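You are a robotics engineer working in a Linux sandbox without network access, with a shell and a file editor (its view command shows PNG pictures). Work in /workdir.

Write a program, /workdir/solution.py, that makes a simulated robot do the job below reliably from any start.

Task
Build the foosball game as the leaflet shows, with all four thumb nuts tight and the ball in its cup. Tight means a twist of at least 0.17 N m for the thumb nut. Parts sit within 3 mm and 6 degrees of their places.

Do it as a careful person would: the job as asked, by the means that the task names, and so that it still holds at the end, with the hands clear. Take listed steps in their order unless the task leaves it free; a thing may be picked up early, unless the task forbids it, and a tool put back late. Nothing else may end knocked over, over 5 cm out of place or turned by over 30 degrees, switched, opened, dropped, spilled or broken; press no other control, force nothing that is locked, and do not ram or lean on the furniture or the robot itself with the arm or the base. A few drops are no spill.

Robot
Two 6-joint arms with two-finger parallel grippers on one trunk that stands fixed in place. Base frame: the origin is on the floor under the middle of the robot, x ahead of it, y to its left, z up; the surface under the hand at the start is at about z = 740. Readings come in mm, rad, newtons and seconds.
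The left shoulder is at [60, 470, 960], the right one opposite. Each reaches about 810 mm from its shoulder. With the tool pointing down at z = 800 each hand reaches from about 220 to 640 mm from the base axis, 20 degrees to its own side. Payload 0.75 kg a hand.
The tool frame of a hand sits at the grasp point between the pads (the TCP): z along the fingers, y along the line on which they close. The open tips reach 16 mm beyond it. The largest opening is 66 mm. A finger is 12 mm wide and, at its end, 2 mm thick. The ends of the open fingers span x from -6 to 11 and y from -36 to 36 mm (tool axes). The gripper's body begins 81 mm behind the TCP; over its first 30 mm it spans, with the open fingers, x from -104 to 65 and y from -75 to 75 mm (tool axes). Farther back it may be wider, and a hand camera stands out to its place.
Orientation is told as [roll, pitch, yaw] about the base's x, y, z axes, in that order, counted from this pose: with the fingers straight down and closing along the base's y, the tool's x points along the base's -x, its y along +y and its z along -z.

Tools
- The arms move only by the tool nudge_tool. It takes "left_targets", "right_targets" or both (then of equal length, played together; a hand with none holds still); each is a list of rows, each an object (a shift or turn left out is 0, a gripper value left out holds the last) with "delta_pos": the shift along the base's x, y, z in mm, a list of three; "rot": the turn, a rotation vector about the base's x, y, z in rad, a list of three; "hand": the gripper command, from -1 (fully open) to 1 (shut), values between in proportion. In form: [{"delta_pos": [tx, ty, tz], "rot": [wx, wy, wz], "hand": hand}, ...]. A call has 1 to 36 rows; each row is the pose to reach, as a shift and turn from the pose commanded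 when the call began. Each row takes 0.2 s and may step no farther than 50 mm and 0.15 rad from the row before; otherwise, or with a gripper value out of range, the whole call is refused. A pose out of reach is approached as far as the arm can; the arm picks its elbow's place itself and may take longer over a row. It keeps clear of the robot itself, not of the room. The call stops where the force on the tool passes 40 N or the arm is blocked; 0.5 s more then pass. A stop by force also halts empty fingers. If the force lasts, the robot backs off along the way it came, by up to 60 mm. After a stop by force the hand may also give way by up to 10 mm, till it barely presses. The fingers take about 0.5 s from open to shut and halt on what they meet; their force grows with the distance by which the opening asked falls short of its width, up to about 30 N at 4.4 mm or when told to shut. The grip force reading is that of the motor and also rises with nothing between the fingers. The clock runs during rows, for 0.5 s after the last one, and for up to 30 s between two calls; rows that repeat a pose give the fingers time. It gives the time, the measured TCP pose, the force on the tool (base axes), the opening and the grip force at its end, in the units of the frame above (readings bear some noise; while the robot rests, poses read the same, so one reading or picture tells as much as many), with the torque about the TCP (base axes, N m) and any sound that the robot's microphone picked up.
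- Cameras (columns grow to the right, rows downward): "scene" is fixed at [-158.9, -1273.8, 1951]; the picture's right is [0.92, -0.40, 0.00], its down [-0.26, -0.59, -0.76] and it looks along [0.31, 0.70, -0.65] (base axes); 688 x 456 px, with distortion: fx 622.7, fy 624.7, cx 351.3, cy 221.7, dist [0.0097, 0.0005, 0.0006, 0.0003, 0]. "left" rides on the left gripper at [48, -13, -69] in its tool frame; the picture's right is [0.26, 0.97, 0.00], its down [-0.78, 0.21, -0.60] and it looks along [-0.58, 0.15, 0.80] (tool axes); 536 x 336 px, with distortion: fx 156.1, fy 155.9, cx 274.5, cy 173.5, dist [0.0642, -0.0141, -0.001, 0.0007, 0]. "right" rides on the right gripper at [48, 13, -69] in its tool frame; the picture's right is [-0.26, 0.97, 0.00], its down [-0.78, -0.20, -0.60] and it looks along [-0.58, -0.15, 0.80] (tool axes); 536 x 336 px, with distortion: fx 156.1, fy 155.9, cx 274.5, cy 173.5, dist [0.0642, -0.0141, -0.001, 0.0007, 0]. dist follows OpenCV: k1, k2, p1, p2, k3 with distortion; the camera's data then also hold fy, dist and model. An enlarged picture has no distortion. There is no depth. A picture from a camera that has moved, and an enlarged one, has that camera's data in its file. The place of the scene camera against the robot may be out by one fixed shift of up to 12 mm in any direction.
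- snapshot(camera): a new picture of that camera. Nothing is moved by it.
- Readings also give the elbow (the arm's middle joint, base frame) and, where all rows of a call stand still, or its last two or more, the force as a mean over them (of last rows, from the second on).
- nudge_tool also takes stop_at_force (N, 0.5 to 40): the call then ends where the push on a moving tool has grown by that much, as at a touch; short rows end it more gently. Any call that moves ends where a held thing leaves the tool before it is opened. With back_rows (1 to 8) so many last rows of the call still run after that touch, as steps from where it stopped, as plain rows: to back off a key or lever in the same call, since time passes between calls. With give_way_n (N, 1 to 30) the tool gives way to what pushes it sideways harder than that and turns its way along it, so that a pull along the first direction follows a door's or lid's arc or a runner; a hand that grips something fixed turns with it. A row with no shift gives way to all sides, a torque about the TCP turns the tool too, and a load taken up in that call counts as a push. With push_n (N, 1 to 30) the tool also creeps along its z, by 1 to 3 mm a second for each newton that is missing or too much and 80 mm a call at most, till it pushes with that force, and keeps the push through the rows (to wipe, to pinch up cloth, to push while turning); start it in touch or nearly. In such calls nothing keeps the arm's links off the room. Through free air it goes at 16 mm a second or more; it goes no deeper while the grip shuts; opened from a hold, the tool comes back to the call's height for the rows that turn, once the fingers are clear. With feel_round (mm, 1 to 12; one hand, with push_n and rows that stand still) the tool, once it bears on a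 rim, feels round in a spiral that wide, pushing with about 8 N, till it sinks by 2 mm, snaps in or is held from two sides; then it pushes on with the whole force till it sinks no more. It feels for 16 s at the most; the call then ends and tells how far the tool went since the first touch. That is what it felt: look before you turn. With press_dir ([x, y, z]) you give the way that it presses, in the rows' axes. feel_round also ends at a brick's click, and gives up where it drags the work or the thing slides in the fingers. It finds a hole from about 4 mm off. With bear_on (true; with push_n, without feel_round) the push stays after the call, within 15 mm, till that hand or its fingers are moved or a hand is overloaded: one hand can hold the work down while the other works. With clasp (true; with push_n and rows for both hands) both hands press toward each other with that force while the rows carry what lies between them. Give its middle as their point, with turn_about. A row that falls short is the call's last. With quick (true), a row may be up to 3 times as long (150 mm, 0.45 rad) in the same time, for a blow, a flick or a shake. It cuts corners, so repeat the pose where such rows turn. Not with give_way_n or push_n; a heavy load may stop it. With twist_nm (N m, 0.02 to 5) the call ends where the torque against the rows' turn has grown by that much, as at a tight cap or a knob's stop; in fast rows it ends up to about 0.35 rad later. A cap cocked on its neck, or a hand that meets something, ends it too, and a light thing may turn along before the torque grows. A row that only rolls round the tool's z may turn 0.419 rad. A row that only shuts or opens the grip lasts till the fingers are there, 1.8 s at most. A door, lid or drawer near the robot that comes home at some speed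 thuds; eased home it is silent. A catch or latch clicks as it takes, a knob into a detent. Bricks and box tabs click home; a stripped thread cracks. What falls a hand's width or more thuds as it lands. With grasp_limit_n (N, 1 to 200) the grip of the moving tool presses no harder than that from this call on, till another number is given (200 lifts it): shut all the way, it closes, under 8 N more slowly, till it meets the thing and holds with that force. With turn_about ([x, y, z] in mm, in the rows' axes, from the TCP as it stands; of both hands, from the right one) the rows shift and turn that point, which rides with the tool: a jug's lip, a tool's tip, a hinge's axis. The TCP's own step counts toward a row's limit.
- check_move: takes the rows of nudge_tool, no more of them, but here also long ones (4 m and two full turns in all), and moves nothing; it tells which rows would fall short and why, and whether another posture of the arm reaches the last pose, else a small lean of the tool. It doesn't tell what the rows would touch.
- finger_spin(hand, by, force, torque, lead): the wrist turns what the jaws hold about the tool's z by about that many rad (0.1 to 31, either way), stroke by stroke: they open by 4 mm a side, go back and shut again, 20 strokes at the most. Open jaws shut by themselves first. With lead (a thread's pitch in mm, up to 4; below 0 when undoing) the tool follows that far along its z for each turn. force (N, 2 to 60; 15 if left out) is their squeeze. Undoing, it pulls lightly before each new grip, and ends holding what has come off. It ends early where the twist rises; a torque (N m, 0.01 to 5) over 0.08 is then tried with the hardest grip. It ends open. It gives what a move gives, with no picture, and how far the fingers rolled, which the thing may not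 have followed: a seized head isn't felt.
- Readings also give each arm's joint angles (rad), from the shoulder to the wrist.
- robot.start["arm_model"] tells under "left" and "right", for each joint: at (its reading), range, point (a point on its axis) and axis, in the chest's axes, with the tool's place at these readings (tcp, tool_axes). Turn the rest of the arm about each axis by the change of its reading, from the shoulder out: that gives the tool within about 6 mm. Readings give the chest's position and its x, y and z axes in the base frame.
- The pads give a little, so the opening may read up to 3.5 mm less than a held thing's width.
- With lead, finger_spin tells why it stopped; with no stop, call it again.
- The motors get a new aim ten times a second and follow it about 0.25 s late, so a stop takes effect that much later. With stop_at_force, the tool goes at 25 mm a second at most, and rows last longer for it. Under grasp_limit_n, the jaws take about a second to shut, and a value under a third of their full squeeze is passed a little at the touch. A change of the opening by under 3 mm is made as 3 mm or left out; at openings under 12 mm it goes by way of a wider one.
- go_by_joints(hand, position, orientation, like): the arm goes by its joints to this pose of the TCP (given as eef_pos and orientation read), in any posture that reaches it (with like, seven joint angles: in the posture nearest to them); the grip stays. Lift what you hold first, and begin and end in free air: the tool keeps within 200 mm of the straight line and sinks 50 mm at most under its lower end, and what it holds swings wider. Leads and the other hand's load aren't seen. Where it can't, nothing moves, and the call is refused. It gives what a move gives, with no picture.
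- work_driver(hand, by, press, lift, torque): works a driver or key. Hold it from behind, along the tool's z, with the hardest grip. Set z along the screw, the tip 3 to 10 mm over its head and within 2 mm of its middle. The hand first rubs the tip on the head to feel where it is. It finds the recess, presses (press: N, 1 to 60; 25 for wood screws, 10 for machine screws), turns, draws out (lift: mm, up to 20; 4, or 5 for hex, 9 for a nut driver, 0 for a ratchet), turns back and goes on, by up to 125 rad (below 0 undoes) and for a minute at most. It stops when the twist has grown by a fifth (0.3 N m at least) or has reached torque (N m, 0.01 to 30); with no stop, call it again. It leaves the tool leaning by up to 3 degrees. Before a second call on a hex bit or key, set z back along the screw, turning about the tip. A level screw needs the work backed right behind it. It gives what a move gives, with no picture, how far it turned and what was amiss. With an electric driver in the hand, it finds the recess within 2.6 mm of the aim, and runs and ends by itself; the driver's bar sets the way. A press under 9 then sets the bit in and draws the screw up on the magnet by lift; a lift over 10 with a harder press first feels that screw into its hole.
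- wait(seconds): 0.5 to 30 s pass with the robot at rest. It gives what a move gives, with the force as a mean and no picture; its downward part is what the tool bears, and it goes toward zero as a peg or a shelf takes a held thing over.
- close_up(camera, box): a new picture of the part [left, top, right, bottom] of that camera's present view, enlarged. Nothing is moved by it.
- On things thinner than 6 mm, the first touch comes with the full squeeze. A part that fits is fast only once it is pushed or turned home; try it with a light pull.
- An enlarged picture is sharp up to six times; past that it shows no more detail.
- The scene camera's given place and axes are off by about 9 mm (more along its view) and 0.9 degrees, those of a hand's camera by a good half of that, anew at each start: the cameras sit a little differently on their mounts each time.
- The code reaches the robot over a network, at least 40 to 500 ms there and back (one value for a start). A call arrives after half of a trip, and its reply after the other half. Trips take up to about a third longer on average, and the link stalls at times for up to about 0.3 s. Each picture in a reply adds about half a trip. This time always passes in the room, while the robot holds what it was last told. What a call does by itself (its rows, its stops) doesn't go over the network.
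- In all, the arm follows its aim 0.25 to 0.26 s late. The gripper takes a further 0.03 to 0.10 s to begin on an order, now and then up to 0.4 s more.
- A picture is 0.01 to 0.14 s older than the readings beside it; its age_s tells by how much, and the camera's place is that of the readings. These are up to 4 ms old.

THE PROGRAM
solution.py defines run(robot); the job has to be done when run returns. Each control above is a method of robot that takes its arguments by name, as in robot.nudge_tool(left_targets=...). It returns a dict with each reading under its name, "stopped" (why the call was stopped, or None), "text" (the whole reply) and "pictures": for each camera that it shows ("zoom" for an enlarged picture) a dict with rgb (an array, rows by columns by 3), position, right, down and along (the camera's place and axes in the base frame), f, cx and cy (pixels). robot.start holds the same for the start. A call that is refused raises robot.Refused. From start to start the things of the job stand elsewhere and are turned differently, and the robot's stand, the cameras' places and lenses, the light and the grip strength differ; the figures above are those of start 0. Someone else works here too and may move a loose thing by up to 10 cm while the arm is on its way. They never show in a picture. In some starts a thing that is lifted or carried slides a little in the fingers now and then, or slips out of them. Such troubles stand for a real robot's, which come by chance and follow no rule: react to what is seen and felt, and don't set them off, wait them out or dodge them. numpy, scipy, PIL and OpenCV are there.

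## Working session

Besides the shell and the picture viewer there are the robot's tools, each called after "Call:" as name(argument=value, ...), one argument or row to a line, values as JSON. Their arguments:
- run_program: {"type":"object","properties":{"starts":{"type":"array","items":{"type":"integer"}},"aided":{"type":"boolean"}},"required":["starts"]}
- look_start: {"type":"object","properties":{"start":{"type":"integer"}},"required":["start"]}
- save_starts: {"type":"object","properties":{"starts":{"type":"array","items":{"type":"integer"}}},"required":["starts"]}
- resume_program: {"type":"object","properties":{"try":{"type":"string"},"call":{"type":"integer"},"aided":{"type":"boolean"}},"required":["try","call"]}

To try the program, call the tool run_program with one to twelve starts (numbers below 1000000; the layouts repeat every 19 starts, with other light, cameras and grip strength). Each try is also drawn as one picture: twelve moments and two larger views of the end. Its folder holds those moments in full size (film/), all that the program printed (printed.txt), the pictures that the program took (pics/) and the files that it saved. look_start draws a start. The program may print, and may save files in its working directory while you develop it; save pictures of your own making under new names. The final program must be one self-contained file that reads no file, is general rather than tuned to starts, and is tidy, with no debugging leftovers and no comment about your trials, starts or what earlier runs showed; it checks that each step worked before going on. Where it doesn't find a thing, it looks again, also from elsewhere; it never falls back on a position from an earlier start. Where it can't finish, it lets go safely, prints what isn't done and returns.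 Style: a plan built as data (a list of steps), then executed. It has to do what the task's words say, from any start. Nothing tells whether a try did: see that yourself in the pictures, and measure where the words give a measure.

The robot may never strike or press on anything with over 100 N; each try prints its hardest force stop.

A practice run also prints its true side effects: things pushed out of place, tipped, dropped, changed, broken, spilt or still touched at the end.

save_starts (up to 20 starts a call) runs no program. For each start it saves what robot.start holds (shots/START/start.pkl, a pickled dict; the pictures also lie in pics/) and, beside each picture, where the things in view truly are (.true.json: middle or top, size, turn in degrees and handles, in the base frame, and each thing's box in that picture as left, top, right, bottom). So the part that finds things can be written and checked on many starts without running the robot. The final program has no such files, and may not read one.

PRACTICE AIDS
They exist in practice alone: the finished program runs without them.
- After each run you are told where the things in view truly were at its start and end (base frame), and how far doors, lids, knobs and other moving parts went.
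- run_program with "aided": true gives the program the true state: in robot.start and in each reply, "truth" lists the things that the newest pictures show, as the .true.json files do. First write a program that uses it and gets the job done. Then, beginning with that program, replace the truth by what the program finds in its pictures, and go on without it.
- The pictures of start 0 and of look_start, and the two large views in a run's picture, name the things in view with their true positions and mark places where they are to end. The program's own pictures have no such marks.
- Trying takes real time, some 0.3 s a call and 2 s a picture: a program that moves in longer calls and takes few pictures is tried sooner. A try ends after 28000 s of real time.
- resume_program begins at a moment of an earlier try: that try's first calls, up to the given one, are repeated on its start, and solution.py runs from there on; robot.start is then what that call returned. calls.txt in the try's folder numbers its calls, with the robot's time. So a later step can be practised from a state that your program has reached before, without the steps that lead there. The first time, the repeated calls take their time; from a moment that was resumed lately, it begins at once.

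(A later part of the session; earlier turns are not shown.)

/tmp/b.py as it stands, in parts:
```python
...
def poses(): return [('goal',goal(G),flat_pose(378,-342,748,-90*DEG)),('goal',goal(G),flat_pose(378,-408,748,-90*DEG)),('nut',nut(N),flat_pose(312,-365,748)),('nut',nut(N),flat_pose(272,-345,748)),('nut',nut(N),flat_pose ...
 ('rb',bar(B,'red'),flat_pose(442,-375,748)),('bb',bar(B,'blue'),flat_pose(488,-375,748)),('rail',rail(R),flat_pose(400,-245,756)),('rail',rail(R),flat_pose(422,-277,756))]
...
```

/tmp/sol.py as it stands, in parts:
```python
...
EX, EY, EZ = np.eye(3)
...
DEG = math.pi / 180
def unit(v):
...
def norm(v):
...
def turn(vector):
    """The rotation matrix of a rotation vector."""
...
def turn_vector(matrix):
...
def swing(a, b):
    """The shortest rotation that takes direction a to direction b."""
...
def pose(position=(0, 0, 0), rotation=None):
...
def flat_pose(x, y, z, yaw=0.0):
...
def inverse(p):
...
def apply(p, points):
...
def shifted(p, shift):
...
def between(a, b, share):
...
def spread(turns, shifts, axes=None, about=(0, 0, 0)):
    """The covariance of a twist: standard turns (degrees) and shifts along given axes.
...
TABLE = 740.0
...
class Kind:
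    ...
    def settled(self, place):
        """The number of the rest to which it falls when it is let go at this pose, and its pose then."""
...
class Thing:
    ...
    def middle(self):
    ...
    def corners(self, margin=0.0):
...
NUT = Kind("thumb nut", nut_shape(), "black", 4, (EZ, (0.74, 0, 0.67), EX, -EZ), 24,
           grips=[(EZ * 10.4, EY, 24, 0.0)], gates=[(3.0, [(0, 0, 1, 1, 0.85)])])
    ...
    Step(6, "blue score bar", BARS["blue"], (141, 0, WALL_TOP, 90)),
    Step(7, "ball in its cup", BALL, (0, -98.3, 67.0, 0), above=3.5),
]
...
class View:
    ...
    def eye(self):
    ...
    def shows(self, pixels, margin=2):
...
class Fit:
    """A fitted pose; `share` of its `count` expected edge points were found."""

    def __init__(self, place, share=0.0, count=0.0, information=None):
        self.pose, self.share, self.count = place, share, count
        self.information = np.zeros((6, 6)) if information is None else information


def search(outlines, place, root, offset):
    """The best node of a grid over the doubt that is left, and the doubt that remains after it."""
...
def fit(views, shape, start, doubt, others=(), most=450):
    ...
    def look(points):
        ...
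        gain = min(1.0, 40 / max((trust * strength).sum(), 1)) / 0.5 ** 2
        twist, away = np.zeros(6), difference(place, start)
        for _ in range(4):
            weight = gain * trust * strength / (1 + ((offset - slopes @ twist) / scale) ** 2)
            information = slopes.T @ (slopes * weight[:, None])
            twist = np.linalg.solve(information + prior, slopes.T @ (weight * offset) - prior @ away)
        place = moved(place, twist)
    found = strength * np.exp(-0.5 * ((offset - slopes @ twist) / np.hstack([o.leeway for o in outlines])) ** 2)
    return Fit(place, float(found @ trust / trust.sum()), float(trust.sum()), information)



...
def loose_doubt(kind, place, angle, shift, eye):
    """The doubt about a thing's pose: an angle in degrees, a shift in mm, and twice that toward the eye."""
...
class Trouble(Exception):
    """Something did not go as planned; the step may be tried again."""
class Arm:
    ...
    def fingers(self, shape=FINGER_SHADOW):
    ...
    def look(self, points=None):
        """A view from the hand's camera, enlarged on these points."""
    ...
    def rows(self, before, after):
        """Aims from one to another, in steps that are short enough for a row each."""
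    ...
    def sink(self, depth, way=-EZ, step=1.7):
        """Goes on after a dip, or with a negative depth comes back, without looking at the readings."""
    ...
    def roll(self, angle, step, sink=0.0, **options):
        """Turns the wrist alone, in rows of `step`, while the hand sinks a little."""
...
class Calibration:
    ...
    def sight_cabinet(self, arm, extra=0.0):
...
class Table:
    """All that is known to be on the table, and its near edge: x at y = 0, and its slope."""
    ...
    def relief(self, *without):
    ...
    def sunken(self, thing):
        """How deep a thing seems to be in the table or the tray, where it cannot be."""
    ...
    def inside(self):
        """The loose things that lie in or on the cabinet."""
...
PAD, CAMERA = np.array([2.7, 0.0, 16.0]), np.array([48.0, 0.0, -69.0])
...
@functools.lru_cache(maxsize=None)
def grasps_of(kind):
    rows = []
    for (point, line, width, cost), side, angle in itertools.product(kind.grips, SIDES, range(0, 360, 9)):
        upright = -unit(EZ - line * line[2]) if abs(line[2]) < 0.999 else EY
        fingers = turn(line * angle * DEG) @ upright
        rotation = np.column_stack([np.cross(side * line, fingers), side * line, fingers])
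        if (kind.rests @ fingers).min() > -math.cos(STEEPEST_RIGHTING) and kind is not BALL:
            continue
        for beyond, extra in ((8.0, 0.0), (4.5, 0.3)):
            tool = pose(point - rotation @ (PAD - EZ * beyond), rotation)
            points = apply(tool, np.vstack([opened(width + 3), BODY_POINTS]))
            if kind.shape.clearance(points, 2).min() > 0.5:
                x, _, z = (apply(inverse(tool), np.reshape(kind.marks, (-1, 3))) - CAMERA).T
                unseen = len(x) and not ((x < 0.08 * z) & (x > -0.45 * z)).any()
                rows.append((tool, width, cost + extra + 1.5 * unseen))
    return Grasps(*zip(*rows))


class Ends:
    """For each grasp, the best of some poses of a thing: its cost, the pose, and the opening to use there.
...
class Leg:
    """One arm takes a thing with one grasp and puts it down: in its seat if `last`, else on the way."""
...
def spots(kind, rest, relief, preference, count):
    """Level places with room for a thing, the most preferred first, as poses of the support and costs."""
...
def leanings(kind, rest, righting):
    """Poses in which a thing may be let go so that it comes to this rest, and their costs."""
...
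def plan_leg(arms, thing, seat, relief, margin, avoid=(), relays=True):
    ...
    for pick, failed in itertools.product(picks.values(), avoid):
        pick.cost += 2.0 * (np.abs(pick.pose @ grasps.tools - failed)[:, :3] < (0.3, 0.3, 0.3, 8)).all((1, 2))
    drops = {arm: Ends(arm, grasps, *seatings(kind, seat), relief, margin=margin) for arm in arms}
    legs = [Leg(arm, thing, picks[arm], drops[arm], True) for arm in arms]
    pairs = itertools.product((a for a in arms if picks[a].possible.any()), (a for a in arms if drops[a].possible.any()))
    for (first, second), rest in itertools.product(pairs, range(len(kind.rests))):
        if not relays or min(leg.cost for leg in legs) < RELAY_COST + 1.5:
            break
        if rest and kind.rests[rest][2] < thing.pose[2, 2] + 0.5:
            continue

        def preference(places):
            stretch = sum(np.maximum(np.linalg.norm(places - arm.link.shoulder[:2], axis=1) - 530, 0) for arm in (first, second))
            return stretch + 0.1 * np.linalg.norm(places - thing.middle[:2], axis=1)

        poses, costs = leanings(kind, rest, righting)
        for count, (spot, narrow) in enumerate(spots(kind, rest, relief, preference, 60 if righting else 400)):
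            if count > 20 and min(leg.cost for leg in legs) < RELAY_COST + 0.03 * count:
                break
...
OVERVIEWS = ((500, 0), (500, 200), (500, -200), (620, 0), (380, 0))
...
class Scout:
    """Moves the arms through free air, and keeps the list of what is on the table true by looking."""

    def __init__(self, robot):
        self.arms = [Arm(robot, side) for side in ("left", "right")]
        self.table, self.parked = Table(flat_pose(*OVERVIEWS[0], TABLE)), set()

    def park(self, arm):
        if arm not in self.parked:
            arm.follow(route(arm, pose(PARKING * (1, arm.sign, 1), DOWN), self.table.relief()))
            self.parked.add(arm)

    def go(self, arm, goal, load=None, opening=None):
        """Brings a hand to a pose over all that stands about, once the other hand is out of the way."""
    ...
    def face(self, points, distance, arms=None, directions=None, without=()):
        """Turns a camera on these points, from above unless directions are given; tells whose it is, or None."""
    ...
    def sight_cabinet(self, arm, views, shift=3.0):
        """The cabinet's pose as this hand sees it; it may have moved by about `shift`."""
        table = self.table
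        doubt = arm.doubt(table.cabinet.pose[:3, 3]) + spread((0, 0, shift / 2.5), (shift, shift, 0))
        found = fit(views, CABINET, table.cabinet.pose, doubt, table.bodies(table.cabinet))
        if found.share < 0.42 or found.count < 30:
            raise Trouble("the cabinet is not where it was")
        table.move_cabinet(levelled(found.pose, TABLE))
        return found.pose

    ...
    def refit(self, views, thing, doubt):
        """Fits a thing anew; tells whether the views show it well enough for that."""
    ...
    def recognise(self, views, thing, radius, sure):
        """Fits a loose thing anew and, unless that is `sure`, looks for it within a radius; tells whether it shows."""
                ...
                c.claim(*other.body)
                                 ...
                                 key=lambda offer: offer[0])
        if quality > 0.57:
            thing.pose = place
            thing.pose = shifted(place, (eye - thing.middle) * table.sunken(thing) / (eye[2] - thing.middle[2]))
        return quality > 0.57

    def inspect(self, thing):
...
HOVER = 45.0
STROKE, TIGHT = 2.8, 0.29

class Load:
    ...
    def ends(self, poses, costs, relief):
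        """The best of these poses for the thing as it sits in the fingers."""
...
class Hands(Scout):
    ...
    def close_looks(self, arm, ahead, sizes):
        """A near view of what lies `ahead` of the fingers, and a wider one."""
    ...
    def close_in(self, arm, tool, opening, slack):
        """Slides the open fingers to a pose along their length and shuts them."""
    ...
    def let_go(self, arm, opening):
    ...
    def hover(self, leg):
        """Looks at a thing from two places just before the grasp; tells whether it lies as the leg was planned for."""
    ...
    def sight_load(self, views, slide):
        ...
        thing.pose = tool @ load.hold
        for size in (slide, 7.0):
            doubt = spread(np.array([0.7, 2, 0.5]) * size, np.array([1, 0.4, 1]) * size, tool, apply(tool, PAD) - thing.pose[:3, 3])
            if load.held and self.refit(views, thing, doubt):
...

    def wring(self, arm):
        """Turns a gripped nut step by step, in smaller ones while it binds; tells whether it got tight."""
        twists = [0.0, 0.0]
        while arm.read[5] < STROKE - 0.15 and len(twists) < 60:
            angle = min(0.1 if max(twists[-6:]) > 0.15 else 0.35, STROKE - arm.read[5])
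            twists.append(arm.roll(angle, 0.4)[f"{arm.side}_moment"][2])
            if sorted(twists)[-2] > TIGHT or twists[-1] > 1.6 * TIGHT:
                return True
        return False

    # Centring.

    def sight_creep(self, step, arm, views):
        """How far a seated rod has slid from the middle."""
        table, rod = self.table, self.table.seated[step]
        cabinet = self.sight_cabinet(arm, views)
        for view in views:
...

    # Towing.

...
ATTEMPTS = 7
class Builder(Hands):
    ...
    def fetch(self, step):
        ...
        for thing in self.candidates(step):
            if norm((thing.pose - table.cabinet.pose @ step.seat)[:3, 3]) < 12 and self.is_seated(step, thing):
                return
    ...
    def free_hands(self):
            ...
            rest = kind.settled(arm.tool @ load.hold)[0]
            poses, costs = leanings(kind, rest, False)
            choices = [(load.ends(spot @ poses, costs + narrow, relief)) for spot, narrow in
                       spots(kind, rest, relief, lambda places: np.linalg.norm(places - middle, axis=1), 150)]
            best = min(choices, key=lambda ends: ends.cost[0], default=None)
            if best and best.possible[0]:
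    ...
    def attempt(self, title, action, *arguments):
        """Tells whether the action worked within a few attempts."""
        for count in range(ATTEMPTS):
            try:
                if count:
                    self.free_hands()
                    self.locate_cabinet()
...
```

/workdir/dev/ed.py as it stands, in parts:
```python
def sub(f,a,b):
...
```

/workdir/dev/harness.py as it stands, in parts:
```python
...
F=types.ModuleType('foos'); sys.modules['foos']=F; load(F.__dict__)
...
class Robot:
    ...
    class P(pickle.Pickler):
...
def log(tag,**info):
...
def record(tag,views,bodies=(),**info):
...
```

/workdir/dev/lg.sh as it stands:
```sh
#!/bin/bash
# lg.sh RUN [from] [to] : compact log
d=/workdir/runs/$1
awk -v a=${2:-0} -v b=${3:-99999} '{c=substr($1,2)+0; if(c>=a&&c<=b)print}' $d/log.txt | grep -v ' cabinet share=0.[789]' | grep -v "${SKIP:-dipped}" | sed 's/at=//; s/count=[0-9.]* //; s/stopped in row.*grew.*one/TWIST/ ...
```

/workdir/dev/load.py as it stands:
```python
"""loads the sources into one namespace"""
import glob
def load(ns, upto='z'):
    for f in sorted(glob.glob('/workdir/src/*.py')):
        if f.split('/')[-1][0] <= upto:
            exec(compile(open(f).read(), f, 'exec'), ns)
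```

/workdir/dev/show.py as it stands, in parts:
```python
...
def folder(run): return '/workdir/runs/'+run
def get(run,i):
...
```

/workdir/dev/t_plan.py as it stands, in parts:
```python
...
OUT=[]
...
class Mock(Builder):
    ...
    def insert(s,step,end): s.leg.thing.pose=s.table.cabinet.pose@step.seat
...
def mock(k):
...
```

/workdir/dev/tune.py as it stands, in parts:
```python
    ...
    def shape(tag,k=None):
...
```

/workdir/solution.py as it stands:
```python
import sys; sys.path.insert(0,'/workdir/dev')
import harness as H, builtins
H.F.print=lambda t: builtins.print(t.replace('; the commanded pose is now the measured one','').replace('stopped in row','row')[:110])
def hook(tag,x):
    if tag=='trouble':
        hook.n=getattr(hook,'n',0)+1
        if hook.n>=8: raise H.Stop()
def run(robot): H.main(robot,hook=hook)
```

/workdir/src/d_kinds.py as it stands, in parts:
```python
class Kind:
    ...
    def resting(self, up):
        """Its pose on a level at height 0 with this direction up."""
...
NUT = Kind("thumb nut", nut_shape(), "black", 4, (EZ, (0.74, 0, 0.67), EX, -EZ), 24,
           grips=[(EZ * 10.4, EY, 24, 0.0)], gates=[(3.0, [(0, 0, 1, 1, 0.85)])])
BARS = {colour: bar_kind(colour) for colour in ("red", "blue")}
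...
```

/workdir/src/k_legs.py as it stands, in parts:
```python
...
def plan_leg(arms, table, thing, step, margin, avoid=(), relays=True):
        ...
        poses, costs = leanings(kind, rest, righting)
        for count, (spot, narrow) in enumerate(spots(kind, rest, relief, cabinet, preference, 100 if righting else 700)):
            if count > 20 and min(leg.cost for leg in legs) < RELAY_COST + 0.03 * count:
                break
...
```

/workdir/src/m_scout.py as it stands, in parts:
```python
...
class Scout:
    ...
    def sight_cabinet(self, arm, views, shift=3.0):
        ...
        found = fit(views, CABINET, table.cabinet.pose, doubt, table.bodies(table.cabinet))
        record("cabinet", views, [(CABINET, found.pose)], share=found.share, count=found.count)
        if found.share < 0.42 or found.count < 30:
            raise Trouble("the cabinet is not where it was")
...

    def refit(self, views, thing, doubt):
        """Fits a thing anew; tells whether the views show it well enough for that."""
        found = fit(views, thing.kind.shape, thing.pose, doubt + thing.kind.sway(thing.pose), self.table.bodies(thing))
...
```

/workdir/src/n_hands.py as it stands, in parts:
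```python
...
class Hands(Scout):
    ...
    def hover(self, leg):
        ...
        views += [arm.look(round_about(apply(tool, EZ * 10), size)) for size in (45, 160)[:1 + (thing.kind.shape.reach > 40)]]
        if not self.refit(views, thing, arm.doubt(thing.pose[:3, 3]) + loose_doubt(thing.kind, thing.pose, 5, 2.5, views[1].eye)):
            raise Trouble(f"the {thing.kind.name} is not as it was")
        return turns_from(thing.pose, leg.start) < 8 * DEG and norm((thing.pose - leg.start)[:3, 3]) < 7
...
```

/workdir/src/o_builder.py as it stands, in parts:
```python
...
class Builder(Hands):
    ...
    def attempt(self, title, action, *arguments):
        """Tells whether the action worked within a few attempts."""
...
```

```bash
cd /workdir && SKIP='hauled\|kept\|dipped\| dip \|cabinet\|peck' W=150 dev/lg.sh 041_start2 975 1045 | cut -d' ' -f1,3-; for s in 2 8 12 4 10; do grep -E 'sounded| seen |nut height|trouble' runs/041_start$s/log.txt | awk '/sounded/{printf "\n'$s' %s:",$4; on=1;next} /nut height|trouble/{on=0} on{gsub(/.*offset=\[ */,""); printf " (%.1f,%.1f)",$1,$2}' | cut -c1-250; done; python3 dev/show.py 041_start2 290n,290p,292n,288n 1.0
```

```text
c977 #244 thumb nut s=0.87 (311.4,-318.4,746.3|44 t4)
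c980 close in miss=[ 0.44 0.31 -0.42]
c982 shut opening=21.30 miss=[-0.06 -0.31 0.1 -0.21 -1.52 1.75]
c985 #245 thumb nut s=0.68 (310.0,-316.7,771.4|-76 t12)
c988 #246 thumb nut s=0.62 (288.7,130.2,874.9|82 t4)
c991 #248 thumb nut s=0.67 (289.2,128.9,851.6|80 t2)
c996 #250 thumb nut s=0.68 (288.6,102.2,836.6|80 t0)
c996 sounded height=2.86
c1000 #252 thumb nut s=0.68 (293.8,129.3,854.8|80 t1)
c1004 #254 thumb nut s=0.71 (291.6,130.7,844.6|80 t0)
c1004 seen height=-0.47 offset=[0.09 0.63 0. ]
c1008 #256 thumb nut s=0.68 (292.8,130.6,844.9|79 t0)
c1008 seen height=-0.15 offset=[ 0.27 -0.44 -0.01]
c1012 #258 thumb nut s=0.68 (292.0,130.5,844.5|80 t1)
c1012 seen height=-0.73 offset=[-0.24 0.51 0 ]
c1017 #260 thumb nut s=0.69 (292.5,130.8,844.8|79 t1)
c1017 seen height=-0.24 offset=[ 0.16 -0.1 -0.01]
c1021 #262 thumb nut s=0.69 (293.0,131.2,844.9|80 t0)
c1021 seen height=-0.11 offset=[ 0.8 -0.44 0. ]
c1025 #264 thumb nut s=0.68 (292.8,131.1,844.9|80 t0)
c1025 seen height=-0.056 offset=[ 0.63 -0.37 0 ]
c1029 #266 thumb nut s=0.70 (290.9,132.8,844.9|80 t0)
c1029 seen height=-0.29 offset=[ 2.22 2.05 0 ]
c1033 #268 thumb nut s=0.71 (292.3,132.4,845.0|80 t0)
c1033 seen height=-0.19 offset=[1.96 0.68 0. ]
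c1037 #270 thumb nut s=0.71 (292.2,132.4,845.2|79 t0)
c1037 seen height=-0.12 offset=[ 1.54 0.32 0 ]
c1041 #272 thumb nut s=0.69 (291.8,130.1,844.9|80 t1)
c1041 seen height=-0.42 offset=[-0.45 0.43 0 ]
c1045 #274 thumb nut s=0.71 (294.5,132.6,845.4|80 t0)
c1045 seen height=0.058 offset=[ 2.41 -1.78 0. ]

2 height=0.47: (0.2,0.4)
2 height=0.47: (0.0,-0.4)
2 height=2.86: (0.1,0.6) (0.3,-0.4) (-0.2,0.5) (0.2,-0.1) (0.8,-0.4) (0.6,-0.4) (2.2,2.0) (2.0,0.7) (1.5,0.3) (-0.5,0.4) (2.4,-1.8) (0.8,0.7) (-0.4,-0.9) (-0.8,2.1) (0.2,-1.4) (2.6,0.5) (-0.2,1.6) (0.0,-1.5) (-0.4,-0.1) (3.8,-1.4)
2 height=-0.27: (1.1,-0.7) (1.2,-0.9) (0.3,0.5)
2 height=-0.44: (0.3,0.4)

8 height=0.49: (0.3,-0.3)
8 height=-0.56: (0.2,0.1)
8 height=0.30: (1.2,-0.2)
8 height=0.88: (-0.1,-0.1)

12 height=1.21: (-0.8,0.4)
12 height=-0.19: (-0.4,-0.1)
12 height=0.001: (0.5,-0.6)
12 height=-0.051: (-0.1,0.5) (0.6,0.2)

4 height=-0.009: (0.0,0.1)
4 height=-0.067: (-0.5,-0.4) (-2.9,-2.4) (0.6,0.1)
4 height=-0.14: (0.5,-0.1)
4 height=-0.50: (0.1,-0.2)

10 height=0.38: (0.3,0.3)
10 height=0.053: (0.3,0.2)
10 height=0.37: (-0.1,-0.1)
10 height=0.48: (0.7,0.0)
```

View /tmp/m.png

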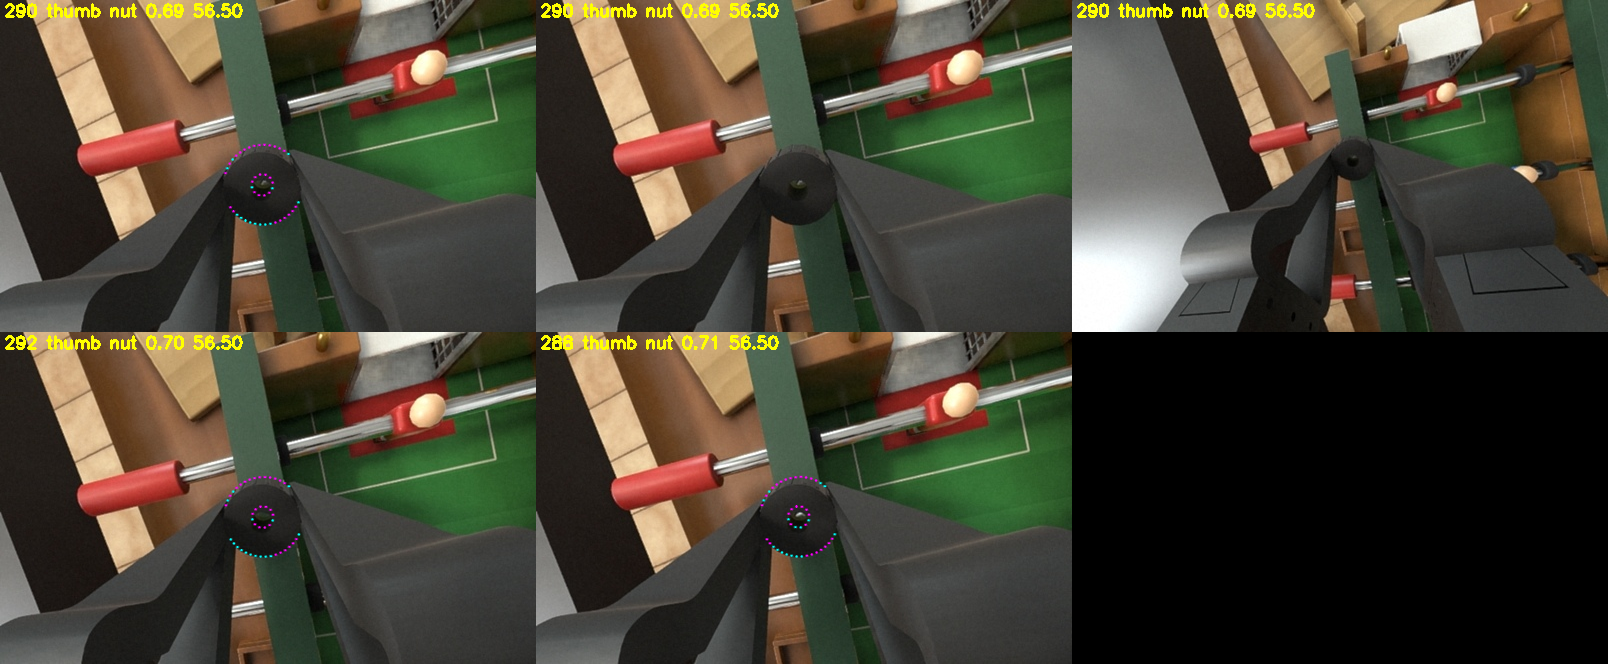

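```bash
cd /workdir && cat > /tmp/t9.py <<'E'
import sys,re; sys.path.insert(0,'/workdir/dev')
from show import *
import harness as H
H.F.record=lambda *a,**k:None
for run in sorted(glob.glob('/workdir/runs/041_start*'))+sorted(glob.glob('/workdir/runs/038_start*')):
    run=run.split('/')[-1]; L=[l for l in open(folder(run)+'/log.txt') if 'dipped' not in l]
    for i,l in enumerate(L):
        if ' shut ' in l and 'thumb nut share' in L[i+1]:
            rid=int(re.search(r'#(\d+)',L[i+1]).group(1)); r=get(run,rid); P=r['bodies'][0][1]; v=r['views'][0]
            prev=[x for x in L[:i] if 'thumb nut share' in x][-1]; t0=int(re.search(r' t(\d+)\)',prev).group(1))
            if t0>10: continue
            tool=v.pose@v.fingers[0][1]; top=apply(P,EZ*12); up=pose(top-EZ*12)
            out=[]
            for a in (-16,-8,0,8,16):
                R=turn(tool[:3,1]*a*DEG); st=pose(top-R@EZ*12,R)
                f=fit(r['views'],NUT.shape,st,spread(0.7,(2,1.2,2),tool,top-st[:3,3])); out.append('%.2f'%f.share)
            sight=np.degrees(np.arccos(unit(v.eye-top)[2])); a=np.degrees(turn_vector(swing(EZ,P[:3,2]))@tool[:3,1])
            print(run[2:],rid,'sight %2.0f'%sight,'was %3.0f s%.2f'%(a,r['info']['share']),' '.join(out))
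E
OMP_NUM_THREADS=1 python3 /tmp/t9.py
```

```text
1_start10 180 sight 28 was   1 s0.96 0.61 0.69 0.89 0.76 0.55
1_start10 210 sight 30 was   1 s0.93 0.61 0.69 0.91 0.78 0.58
1_start10 240 sight 29 was   1 s0.91 0.66 0.69 0.87 0.76 0.57
1_start10 314 sight 57 was   0 s0.85 0.50 0.68 0.84 0.67 0.36
1_start12 254 sight 57 was   1 s0.89 0.51 0.68 0.84 0.68 0.33
1_start12 284 sight 31 was   1 s0.90 0.63 0.72 0.88 0.78 0.56
1_start12 288 sight 28 was   1 s0.92 0.61 0.70 0.87 0.75 0.55
1_start12 331 sight 30 was   1 s0.94 0.60 0.71 0.91 0.77 0.54
1_start12 335 sight 30 was   1 s0.12 0.11 0.08 0.11 0.11 0.11
1_start12 379 sight 31 was   1 s0.93 0.61 0.73 0.90 0.78 0.56
1_start12 383 sight 38 was   2 s0.91 0.61 0.70 0.86 0.77 0.53
1_start2 183 sight 31 was   1 s0.94 0.57 0.68 0.86 0.74 0.53
1_start2 215 sight 40 was   1 s0.92 0.62 0.72 0.90 0.78 0.55
1_start2 245 sight 19 was -12 s0.68 0.62 0.64 0.67 0.59 0.50
1_start2 351 sight  8 was   1 s0.68 0.58 0.61 0.67 0.67 0.67
1_start4 184 sight 28 was   1 s0.94 0.48 0.60 0.75 0.63 0.45
1_start4 214 sight 30 was   1 s0.95 0.64 0.72 0.90 0.76 0.59
1_start4 248 sight 29 was   2 s0.97 0.67 0.71 0.93 0.80 0.58
1_start4 279 sight 13 was  -1 s0.75 0.69 0.71 0.73 0.59 0.61
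1_start8 187 sight 33 was   1 s0.96 0.55 0.73 0.92 0.79 0.54
1_start8 217 sight 25 was   1 s0.86 0.56 0.64 0.76 0.71 0.51
1_start8 278 sight 46 was   1 s0.88 0.56 0.68 0.87 0.70 0.43
8_start0 192 sight 30 was   1 s0.97 0.66 0.72 0.95 0.82 0.61
8_start0 232 sight 41 was   1 s0.88 0.58 0.72 0.89 0.74 0.53
8_start2 185 sight 31 was   2 s0.96 0.57 0.71 0.89 0.80 0.58
8_start2 223 sight 31 was   1 s0.94 0.51 0.62 0.77 0.64 0.47
8_start2 255 sight 17 was  -1 s0.77 0.63 0.65 0.73 0.67 0.61
8_start2 291 sight 68 was   0 s0.84 0.44 0.66 0.78 0.60 0.33
8_start6 239 sight 32 was   2 s0.96 0.55 0.70 0.88 0.78 0.49
8_start6 273 sight 23 was   2 s0.87 0.57 0.62 0.79 0.72 0.52
8_start6 310 sight 24 was   1 s0.84 0.60 0.63 0.83 0.73 0.55
8_start6 356 sight 59 was   1 s0.79 0.43 0.68 0.77 0.64 0.26
8_start8 296 sight 31 was   1 s0.95 0.53 0.70 0.90 0.76 0.52
8_start8 332 sight 22 was  -2 s0.77 0.59 0.62 0.67 0.62 0.53
8_start8 365 sight 48 was   1 s0.88 0.53 0.65 0.86 0.71 0.40
8_start8 401 sight 29 was   1 s0.92 0.59 0.68 0.86 0.75 0.52
8_start9 200 sight 19 was   0 s0.74 0.54 0.59 0.66 0.58 0.53
8_start9 236 sight 27 was   1 s0.91 0.58 0.69 0.81 0.72 0.53
8_start9 268 sight 28 was   2 s0.95 0.61 0.69 0.86 0.76 0.60
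8_start9 351 sight 47 was   1 s0.74 0.28 0.36 0.46 0.41 0.29
```

```bash
cd /workdir && cat dev/ed.py && cp -r src /tmp/src_041 && cat > /tmp/e1.py <<'E'
import sys; sys.path.insert(0,'/workdir/dev')
from ed import *
# per-view shares
sub('e','''    """A fitted pose; `share` of its `count` expected edge points were found."""

    def __init__(self, place, share=0.0, count=0.0, information=None):
        self.pose, self.share, self.count = place, share, count
''','''    """A fitted pose; `share` of its `count` expected edge points were found, and `weakest` in the worst view."""

    def __init__(self, place, share=0.0, count=0.0, weakest=0.0, information=None):
        self.pose, self.share, self.count, self.weakest = place, share, count, weakest
''')
sub('e','''    return Fit(place, float(found @ trust / trust.sum()), float(trust.sum()), information)

''','''    parts = zip(np.split(found, np.cumsum([len(o) for o in outlines])), outlines)
    weakest = min((part @ o.weight + 3) / (o.weight.sum() + 3) for part, o in parts)
    return Fit(place, float(found @ trust / trust.sum()), float(trust.sum()), float(weakest), information)
''')
sub('m','''        self.table, self.parked = Table(flat_pose(*OVERVIEWS[0], TABLE)), set()
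''','''        self.table, self.parked = Table(flat_pose(*OVERVIEWS[0], TABLE)), set()
        self.leniency = 0.0
''')
sub('m','''    """Moves the arms through free air, and keeps the list of what is on the table true by looking."""
''','''    """Moves the arms through free air, and keeps the list of what is on the table true by looking.

    Glare can spoil a thing's edges; `leniency` is how much weaker a match than usual is accepted.
    """
''')
sub('m','if found.share < 0.42 or found.count < 30:','if found.share < 0.4 - 0.6 * self.leniency or found.count < 30:')
sub('m','''share=found.share, count=found.count)
        if found.share < 0.47 or found.count < 12:''','''share=found.share, count=found.count, weakest=found.weakest)
        if found.share < 0.44 - self.leniency or found.weakest < 0.22 - self.leniency or found.count < 12:''')
sub('m','''        if quality > 0.57:
            thing.pose = place
            thing.pose = shifted(place, (eye - thing.middle) * table.sunken(thing) / (eye[2] - thing.middle[2]))
        return quality > 0.57
''','''        if quality < 0.57 - 0.6 * self.leniency:
            return False
        thing.pose = place
        thing.pose = shifted(place, (eye - thing.middle) * table.sunken(thing) / (eye[2] - thing.middle[2]))
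        return True
''')
sub('o','''        for count in range(ATTEMPTS):
            try:
''','''        for count in range(ATTEMPTS):
            self.leniency = min(0.04 * count, 0.12)
            try:
''')
# nut grasps that the camera would see head on
sub('k','''                rows.append((tool, width, cost + extra + 1.5 * unseen))''','''                head_on = np.interp(unit(apply(tool, CAMERA) - point)[2], np.cos([26 * DEG, 12 * DEG]), (0, 3)) * (kind is NUT)
                rows.append((tool, width, cost + extra + 1.5 * unseen + head_on))''')
sub('k','''def grasps_of(kind):
''','''def grasps_of(kind):
    """All ways to hold a kind. It costs extra where the camera misses its marks, or can't tell a nut's tilt."""
''')
sub('n','''        for size in (slide, 7.0):
            doubt = spread(np.array([0.7, 2, 0.5]) * size,''','''        turns = np.array([0.7, 2 if thing.kind.shape.reach > 30 else 0.7, 0.5])
        for size in (slide, 7.0):
            doubt = spread(turns * size,''')
sub('d','(0, -98.3, 67.0, 0), above=3.5)','(0, -98.3, 67.0, 0), above=7.0)')
between('n','    def wring(self, arm):','    # Centring.','''    def wring(self, arm):
        """Turns a gripped nut step by step, in smaller ones while it binds; tells whether it got tight.

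        With a weak grip the nut's corners pry the fingers open before the full twist shows.
        """
        twists, narrowest = [0.0, 0.0], arm.opening
        while arm.read[5] < STROKE - 0.15 and len(twists) < 60 and arm.opening > NUT_FLATS - 0.7:
            angle = min(0.1 if max(twists[-6:]) > 0.15 else 0.35, STROKE - arm.read[5])
            twists.append(arm.roll(angle, 0.4)[f"{arm.side}_moment"][2])
            narrowest = min(narrowest, arm.opening)
            record("wring", None, twist=twists[-1], opening=arm.opening)
            if sorted(twists[-4:])[-2] > (PRYING if arm.opening > narrowest + 0.55 else TIGHT) or twists[-1] > 1.6 * TIGHT:
                return True
        return False

''')
sub('n','STROKE, TIGHT = 2.8, 0.29','STROKE, TIGHT, PRYING, NUT_FLATS = 2.8, 0.29, 0.235, 21.3')
between('n','    def sight_creep(self, step, arm, views):','    # Towing.','''    def sight_creep(self, step):
        """How far a seated rod has slid from the middle."""
        table, rod = self.table, self.table.seated[step]
        arm = self.face(rod.corners(), 240)
        if not arm:
            raise Trouble(f"no camera can be turned on the {step.title}")
        views = [arm.look(rod.corners(20)), arm.look(table.cabinet.corners())]
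        cabinet = self.sight_cabinet(arm, views)
        for view in views:
            view.pose = table.cabinet.pose @ inverse(cabinet) @ view.pose
        rod.pose = seat = table.cabinet.pose @ step.seat
        if not self.refit(views, rod, spread(0.2, (5.5, 0.4, 0.4), seat)):
            raise Trouble(f"the {step.title} does not show in its slots")
        record("creep", None, creep=apply(inverse(seat), rod.pose[:3, 3]))
        return apply(inverse(seat), rod.pose[:3, 3])[0]

    def slide(self, step, distance):
        """Takes hold of a seated rod and slides it along its slots."""
        table, rod = self.table, self.table.seated[step]
        picks = {arm: Ends(arm, grasps_of(rod.kind), rod.pose[None], 0.0, table.relief(rod), margin=8.0) for arm in self.arms}
        leg = min((Leg(arm, rod, pick, pick, True) for arm, pick in picks.items()), key=lambda leg: leg.cost)
        if not np.isfinite(leg.cost):
            raise Trouble(f"no hand reaches the {step.title}")
        arm, places = leg.arm, []
        self.hover(leg)
        self.close_in(arm, leg.tool, leg.openings[0], 1.0)
        for _ in range(12):
            seat = self.sight_cabinet(arm, self.close_looks(arm, 16, (160,))) @ step.seat
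            places.append(apply(inverse(seat) @ arm.tool, PAD)[0])
            left = distance - (places[-1] - places[0])
            record("slid", None, left=left)
            if abs(left) < 0.8:
                break
            arm.sink(np.clip(0.7 * left, -2.5, 2.5), seat[:3, 0], 3)
        self.let_go(arm, leg.openings[0])

    def centre(self, step):
        """Slides a rod back to the middle if it has crept along its slots."""
        for _ in range(3):
            creep = self.sight_creep(step)
            if abs(creep) < 1.7:
                return
            self.slide(step, -creep)
        if abs(self.sight_creep(step)) > 2.2:
            raise Trouble(f"the {step.title} can't be brought to the middle")

''')
sub('o','if norm((thing.pose - table.cabinet.pose @ step.seat)[:3, 3]) < 12 and','if norm((thing.pose - table.cabinet.pose @ step.seat)[:2, 3]) < 12 and')
sub('o','''            poses, costs = leanings(kind, rest, False)
            choices = [(load.ends(spot @ poses, costs + narrow, relief)) for spot, narrow in
                       spots(kind, rest, relief, self.table.cabinet.pose, lambda places: np.linalg.norm(places - middle, axis=1), 150)]
''','''            poses = np.vstack([pose(EZ * rise) @ leanings(kind, rest, False)[0] for rise in (0, 6)])
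            places = spots(kind, rest, relief, self.table.cabinet.pose, lambda xy: np.linalg.norm(xy - middle, axis=1), 400)
            choices = [load.ends(spot @ poses, 0.5 * poses[:, 2, 3] + 0.04 * (spot[2, 3] - TABLE) + 4 * narrow, relief)
                       for spot, narrow in places]
''')
# a thing that lies wrongly in the cabinet may just be lifted out
sub('k','''        if rest and kind.rests[rest][2] < thing.pose[2, 2] + 0.5:
            continue
''','''        lifted_out = rest > 0 and rest == kind.settled(thing.pose)[0] and thing in table.inside()
        if rest and kind.rests[rest][2] < thing.pose[2, 2] + 0.5 and not lifted_out:
            continue
''')
sub('k','''        for count, (spot, narrow) in enumerate(spots(kind, rest, relief, cabinet, preference, 100 if righting else 700)):
''','''        places = [(spot, narrow) for spot, narrow in spots(kind, rest, relief, cabinet, preference, 700)
                  if not righting or spot[2, 3] < TABLE + 12]
        for count, (spot, narrow) in enumerate(places[:100 if righting else None]):
''')
E
python3 /tmp/e1.py && python3 dev/build.py /tmp/sol.py && cat /tmp/t7.py
```

```text
def sub(f,a,b):
    import glob
    p=glob.glob('/workdir/src/'+f+'*.py')[0]; s=open(p).read(); assert s.count(a)==1,(f,a[:60],s.count(a)); open(p,'w').write(s.replace(a,b))
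def between(f,a,b,new):
    import glob
    p=glob.glob('/workdir/src/'+f+'*.py')[0]; s=open(p).read(); assert s.count(a)==1,(f,a,s.count(a)); i=s.index(a); j=s.index(b,i+1) if b else len(s); open(p,'w').write(s[:i]+new+s[j:])
unused const PARTS
2809 lines, longest 141
import sys; sys.path.insert(0,'/workdir/dev')
from t_plan import *
def go(ck,kind,x,y,z,yaw,rest):
    b=mock(ck); T=b.table; OUT[:]=[]; t0=time.time()
    step=[s for s in b.waiting if s.kind is kind][0]; t=[t for t in T.loose if t.kind is kind][0]
    for o in [o for o in T.loose if o.kind is kind and o is not t]: T.loose.remove(o)
    f=flat_pose(x,y,z,yaw*DEG); t.pose=(T.cabinet.pose@f if z<700 else f)@kind.resting(kind.rests[rest])
    b.attempt('',b.carry_out,step); print(kind.name,x,y,z,yaw,' '.join(OUT)[:330],'%ds'%(time.time()-t0),flush=True)
if sys.argv[1]=='0':
  for c in ((300,-130,740,20),(420,-470,740,100),(400,-330,748,80)): go('038_start0/ck435',RAIL,*c,1)
  go('038_start0/ck435',NUT,0,30,28,0,3)
else:
  for c in ((300,-200,740,20),(430,-350,748,100),(0,0,28,90),(560,-150,740,60)): go('038_start0/ck1070',BARS['red'],*c,1)
```

```bash
cd /workdir && cat > /tmp/e2.py <<'E'
import sys; sys.path.insert(0,'/workdir/dev')
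from ed import *
sub('m','''    def refit(self, views, thing, doubt):
        """Fits a thing anew; tells whether the views show it well enough for that."""''','''    def refit(self, views, thing, doubt, weakest=0.0):
        """Fits a thing anew; tells whether the views show it well enough for that, even the worst of them."""''')
sub('m','found.weakest < 0.22 - self.leniency or','found.weakest < weakest - self.leniency or')
sub('n','''        if not self.refit(views, thing, arm.doubt(thing.pose[:3, 3]) + loose_doubt(thing.kind, thing.pose, 5, 2.5, views[1].eye)):
''','''        doubt = arm.doubt(thing.pose[:3, 3]) + loose_doubt(thing.kind, thing.pose, 5, 2.5, views[1].eye)
        if not self.refit(views, thing, doubt, 0.27):
''')
E
python3 /tmp/e2.py; cat dev/t_plan.py | head -60; export OMP_NUM_THREADS=1; (python3 /tmp/t7.py 0 > /tmp/o0 2>&1 &) ; python3 /tmp/t7.py 1 2>&1 | cut -c1-420; sleep 20; cut -c1-420 /tmp/o0
```

```text
"""plans the whole job without physics: t_plan.py k,k (true layout) or RUN/ckN"""
import sys,pickle,time,glob; sys.path.insert(0,'/workdir/dev')
import harness as H
F=H.F; globals().update({k:v for k,v in F.__dict__.items() if not k.startswith('__')}); F.record=lambda *a,**k:None
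from truth import things
KIND={k.name:k for k in PARTS}; KIND['side rail']=RAIL; KIND['yellow ball']=BALL
BOARDS={0:((398,-331,0),(391,300,0),(656,-58,-3)),1:((448,-279,0),(466,358,-1),(680,38,1)),3:((454,-330,0),(448,302,18),(686,-65,0)),4:((451,-329,0),(442,284,0),(708,4,2)),
 6:((400,-283,0),(382,349,-5),(657,58,-2)),9:((547,-332,0),(561,319,2),(806,-29,0)),10:((500,-379,0),(491,254,-3),(757,-143,-2)),12:((558,-174,0),(556,478,0),(808,91,0))}
def world(k):
    TT=things(k); c=[t for t in TT if 'cabinet' in t['name']][0]
    T=Table(flat_pose(*c['centre'][:2],740,c['yaw']*DEG)@pose((0,13.4,0)))
    for t in TT:
        if t['name'] not in KIND: continue
        kind=KIND[t['name']]; R=turn(EZ*(t['yaw']*DEG+(math.pi/2 if 'rod' in t['name'] or 'bar' in t['name'] else 0)))
        if kind is NUT and t['tilt']>30: R=R@turn(EY*t['tilt']*DEG)
        P=pose(np.array(t['centre'])-R@kind.shape.middle,R); low=apply(P,kind.shape.corners)[:,2].min()
        T.loose.append(Thing(kind,shifted(P,EZ*max(0,740-low))))
    if k in BOARDS: T.fixtures=[Thing(kind,flat_pose(x,y,740,a*DEG)) for kind,(x,y,a) in zip((TRAY,RACK,LEAFLET),BOARDS[k])]; T.edge=(BOARDS[k][0][0]-210,0)
    for _ in range(1):
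        base=Relief([f.body for f in T.fixtures])
        for t in T.loose:
            if 'rod' not in t.kind.name and t.kind is not NUT and t.kind is not BALL: t.pose=shifted(t.pose,EZ*max(0,-base.gap(apply(t.pose,t.kind.shape.corners))))
    class R: start=pickle.load(open(f'/workdir/shots/{k}/start.pkl','rb'))
    return T,[Arm(R,h) for h in('left','right')]

def lean(T): return math.acos(min(1,-T[2,2]))/DEG
OUT=[]
F.print=lambda t: OUT.append('!!'+t[-44:])
class Mock(Builder):
    def prepare(s): pass
    def inspect(s,t): pass
    def survey(s,k): pass
    def hover(s,l): return True
    def free_hands(s): pass
    def withdraw(s): pass
    def locate_cabinet(s): pass
    def take(s,leg):
        s.leg=leg
        OUT.append('%s%s%.0f[%d,%d r%d]%s'%(leg.thing.kind.name.split()[-1][:3],leg.arm.side[0].upper(),leg.cost,lean(leg.tool),lean(leg.end@leg.grasp),leg.arm.room(leg.end@leg.grasp),'' if leg.last else '>%d,%d,%d'%tuple(leg.end[:3,3]-EZ*740)))
    def insert(s,step,end): s.leg.thing.pose=s.table.cabinet.pose@step.seat
    def set_down(s,place,o):
        k=s.leg.thing.kind; r,p=k.settled(place); low=apply(p,k.shape.corners)[:,2].min(); g=s.table.relief(s.leg.thing).under(p[:3,3]); s.leg.thing.pose=shifted(p,EZ*(g-low))
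    def is_seated(s,step,t,arm=None): s.table.loose.remove(t); s.table.seated[step]=t; return True
    def tighten(s,step):
        over=pose(s.table.seated[step].pose[:3,3]+EZ*(NUT_GRIP+7),DOWN); r=max(a.link.longest-norm(a.link.wrist(over)-a.link.shoulder) for a in s.arms)
        if r<4: OUT.append('!tight%d'%r)
    def centre(s,step):
        rod=s.table.seated[step]; c=min(Ends(a,grasps_of(rod.kind),rod.pose[None],0.0,s.table.relief(rod),margin=8.0).cost.min() for a in s.arms)
        if c>4: OUT.append('!centre%.0f'%c)
    def station(s,firm,later):
        T=s.table; held=None; grips=0; n=0; se=[]
        while n<45:
            se=plan_tow(T,s.arms,firm,later,n,held,se)
            if not se: break
            p,h,k=se.pop(0); se=[[p,h,k-2]]*(k>2)+se; pull=(p,15*k*np.exp(1j*h*DEG))
            grips+=pull[0]!=held; held=pull[0]; c,y=station_of(T.cabinet.pose); d=pull[1]*min(1,30/abs(pull[1]))
            for _ in range(2): c,y=towed(c,y,flat(PINS[held]),d/2)
            T.move_cabinet(flat_pose(c[0].real,c[0].imag,740,y[0])); n+=1
        if n: OUT.append('TOW%d/%d>(%d,%d|%d)'%(grips,n,*T.cabinet.pose[:2,3],yaw_of(T.cabinet.pose)/DEG))
def mock(k):
red score bar 300 -200 740 20 !!o hand can bring a red score bar to its seat !!o hand can bring a red score bar to its seat !!o hand can bring a red score bar to its seat !!o hand can bring a red score bar to its seat !!o hand can bring a red score bar to its seat !!o hand can bring a red score bar to its seat !!o hand can bring a red score bar to its seat 9s
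red score bar 430 -350 748 100 barR11[0,50 r41]>396,-343,22 barR0[0,0 r34] 16s
red score bar 0 0 28 90 TOW1/1>(384,-126|-178) barR27[16,50 r78]>396,-343,22 barR1[9,9 r27] 9s
red score bar 560 -150 740 60 barR14[8,50 r77]>396,-343,22 barR0[0,0 r34] 12s
rail 300 -130 740 20 raiR18[8,44 r58]>480,-525,15 raiR3[27,27 r13] 7s
rail 420 -470 740 100 TOW3/9>(386,-124|-179) raiR10[0,44 r53]>473,-511,15 raiR1[0,0 r68] 36s
```

```bash
sleep 45; cut -c1-420 /tmp/o0; cd /workdir; export OMP_NUM_THREADS=1; timeout 500 python3 dev/t_plan.py 5,7 2>&1 | cut -c1-700
```

```text
rail 300 -130 740 20 raiR18[8,44 r58]>480,-525,15 raiR3[27,27 r13] 7s
rail 420 -470 740 100 TOW3/9>(386,-124|-179) raiR10[0,44 r53]>473,-511,15 raiR1[0,0 r68] 36s
rail 400 -330 748 80 TOW1/2>(387,1|170) raiR19[0,44 r26]>487,-147,15 !!: no hand can bring a rail to its seat TOW1/1>(382,29|168) !!: no hand can bring a rail to its seat TOW2/9>(358,11|-158) raiR5[9,8 r14] 38s
5 (546,6|-178) TOW3/10>(372,57|147) goaR1[18,18 r22] goaR1[18,18 r27] rodL0[0,0 r85] rodL0[0,15 r33] rodL0[0,0 r95] rodL0[0,0 r37] raiR1[8,9 r56] TOW7/20>(347,30|-113) raiR1[0,0 r41] nutR0[0,0 r81] nutR0[0,0 r61] TOW2/8>(383,-35|-74) nutR0[0,0 r53] nutR5[44,45 r32] barR0[0,0 r38] barR2[27,26 r23] balR1[9,8 r84] left 0 217s
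7 (433,-17|-90) TOW2/5>(373,-25|-73) goaR1[0,0 r91] goaR4[27,27 r13] rodL0[0,0 r85] rodL1[0,15 r30] rodL0[0,0 r35] rodL3[17,31 r19] raiR1[0,0 r80] raiR2[18,18 r29] nutR0[0,0 r50] nutR0[0,0 r112] nutR0[8,9 r30] nutR2[26,27 r34] barR0[0,0 r39] TOW1/2>(386,-75|-66) barR0[8,8 r28] balR1[8,8 r67] left 0 73s
```

```bash
tail -n +4 /tmp/o0 | cut -c1-600; pgrep -fa t7.py
```

```text
thumb nut 0 30 28 0 TOW1/1>(386,-1|-179) nutR23[0,0 r66]>347,-161,16 !!: no hand can bring a thumb nut to its seat !!: no hand can bring a thumb nut to its seat !!: no hand can bring a thumb nut to its seat !!: no hand can bring a thumb nut to its seat !!: no hand can bring a thumb nut to its seat !!: no hand can bring a thumb nut to its seat !!: n 57s
```

```bash
cd /workdir && python3 - <<'E'
import sys; sys.path.insert(0,'/workdir/dev')
from ed import *
sub('d','grips=[(EZ * 10.4, EY, 24, 0.0)]','grips=[(EZ * 10.4, EY, 24, 0.0), (EZ * 7.5, EY, 24, 2.5)]')
E
cat > /tmp/t7.py <<'E'
import sys; sys.path.insert(0,'/workdir/dev')
from t_plan import *
def go(ck,kind,x,y,z,yaw,rest):
    b=mock(ck); T=b.table; OUT[:]=[]; t0=time.time()
    step=[s for s in b.waiting if s.kind is kind][0]; t=[t for t in T.loose if t.kind is kind][0]
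    for o in [o for o in T.loose if o.kind is kind and o is not t]: T.loose.remove(o)
    f=flat_pose(x,y,z,yaw*DEG); t.pose=(T.cabinet.pose@f if z<700 else f)@kind.resting(kind.rests[rest])
    b.attempt('',b.carry_out,step); print(kind.name,x,y,z,yaw,' '.join(OUT)[:330],'%ds'%(time.time()-t0),flush=True)
if sys.argv[1]=='0':
  go('038_start0/ck435',NUT,0,30,28,0,3); go('038_start0/ck435',NUT,420,-480,740,0,3)
else:
  go('038_start0/ck435',NUT,0,30,28,0,2); go('038_start0/ck435',NUT,70,-20,28,50,1);  go('038_start0/ck435',NUT,-70,55,28,50,0)
E
export OMP_NUM_THREADS=1; (python3 /tmp/t7.py 0 > /tmp/o0 2>&1 &) ; python3 /tmp/t7.py 1 2>&1 | cut -c1-420; while pgrep -f t7.py >/dev/null; do sleep 3; done; cut -c1-420 /tmp/o0
```

```text
thumb nut 0 30 28 0 TOW1/1>(386,-1|-179) nutR7[8,33 r26]>340,-161,5 nutR3[2,45 r44] 209s
thumb nut 70 -20 28 50 TOW1/1>(386,-1|-179) nutL11[11,45 r34] 167s
thumb nut -70 55 28 50 TOW1/1>(386,-1|-179) !!: no hand can bring a thumb nut to its seat TOW2/5>(371,26|155) nutR16[9,9 r18]>312,49,28 nutL0[9,9 r39] 65s
thumb nut 0 30 28 0 TOW1/1>(386,-1|-179) nutR19[18,48 r15]>459,-238,26 nutR6[18,24 r66]>452,-245,14 nutR2[11,36 r35] 188s
thumb nut 420 -480 740 0 TOW1/1>(386,-1|-179) nutR16[45,45 r66]>368,-406,20 nutR6[27,15 r55]>361,-413,14 nutR2[11,36 r35] 167s
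```

```bash
cd /workdir && cat solution.py | head -3
```

```text
import sys; sys.path.insert(0,'/workdir/dev')
import harness as H, builtins
H.F.print=lambda t: builtins.print(t.replace('; the commanded pose is now the measured one','').replace('stopped in row','row')[:110])
```

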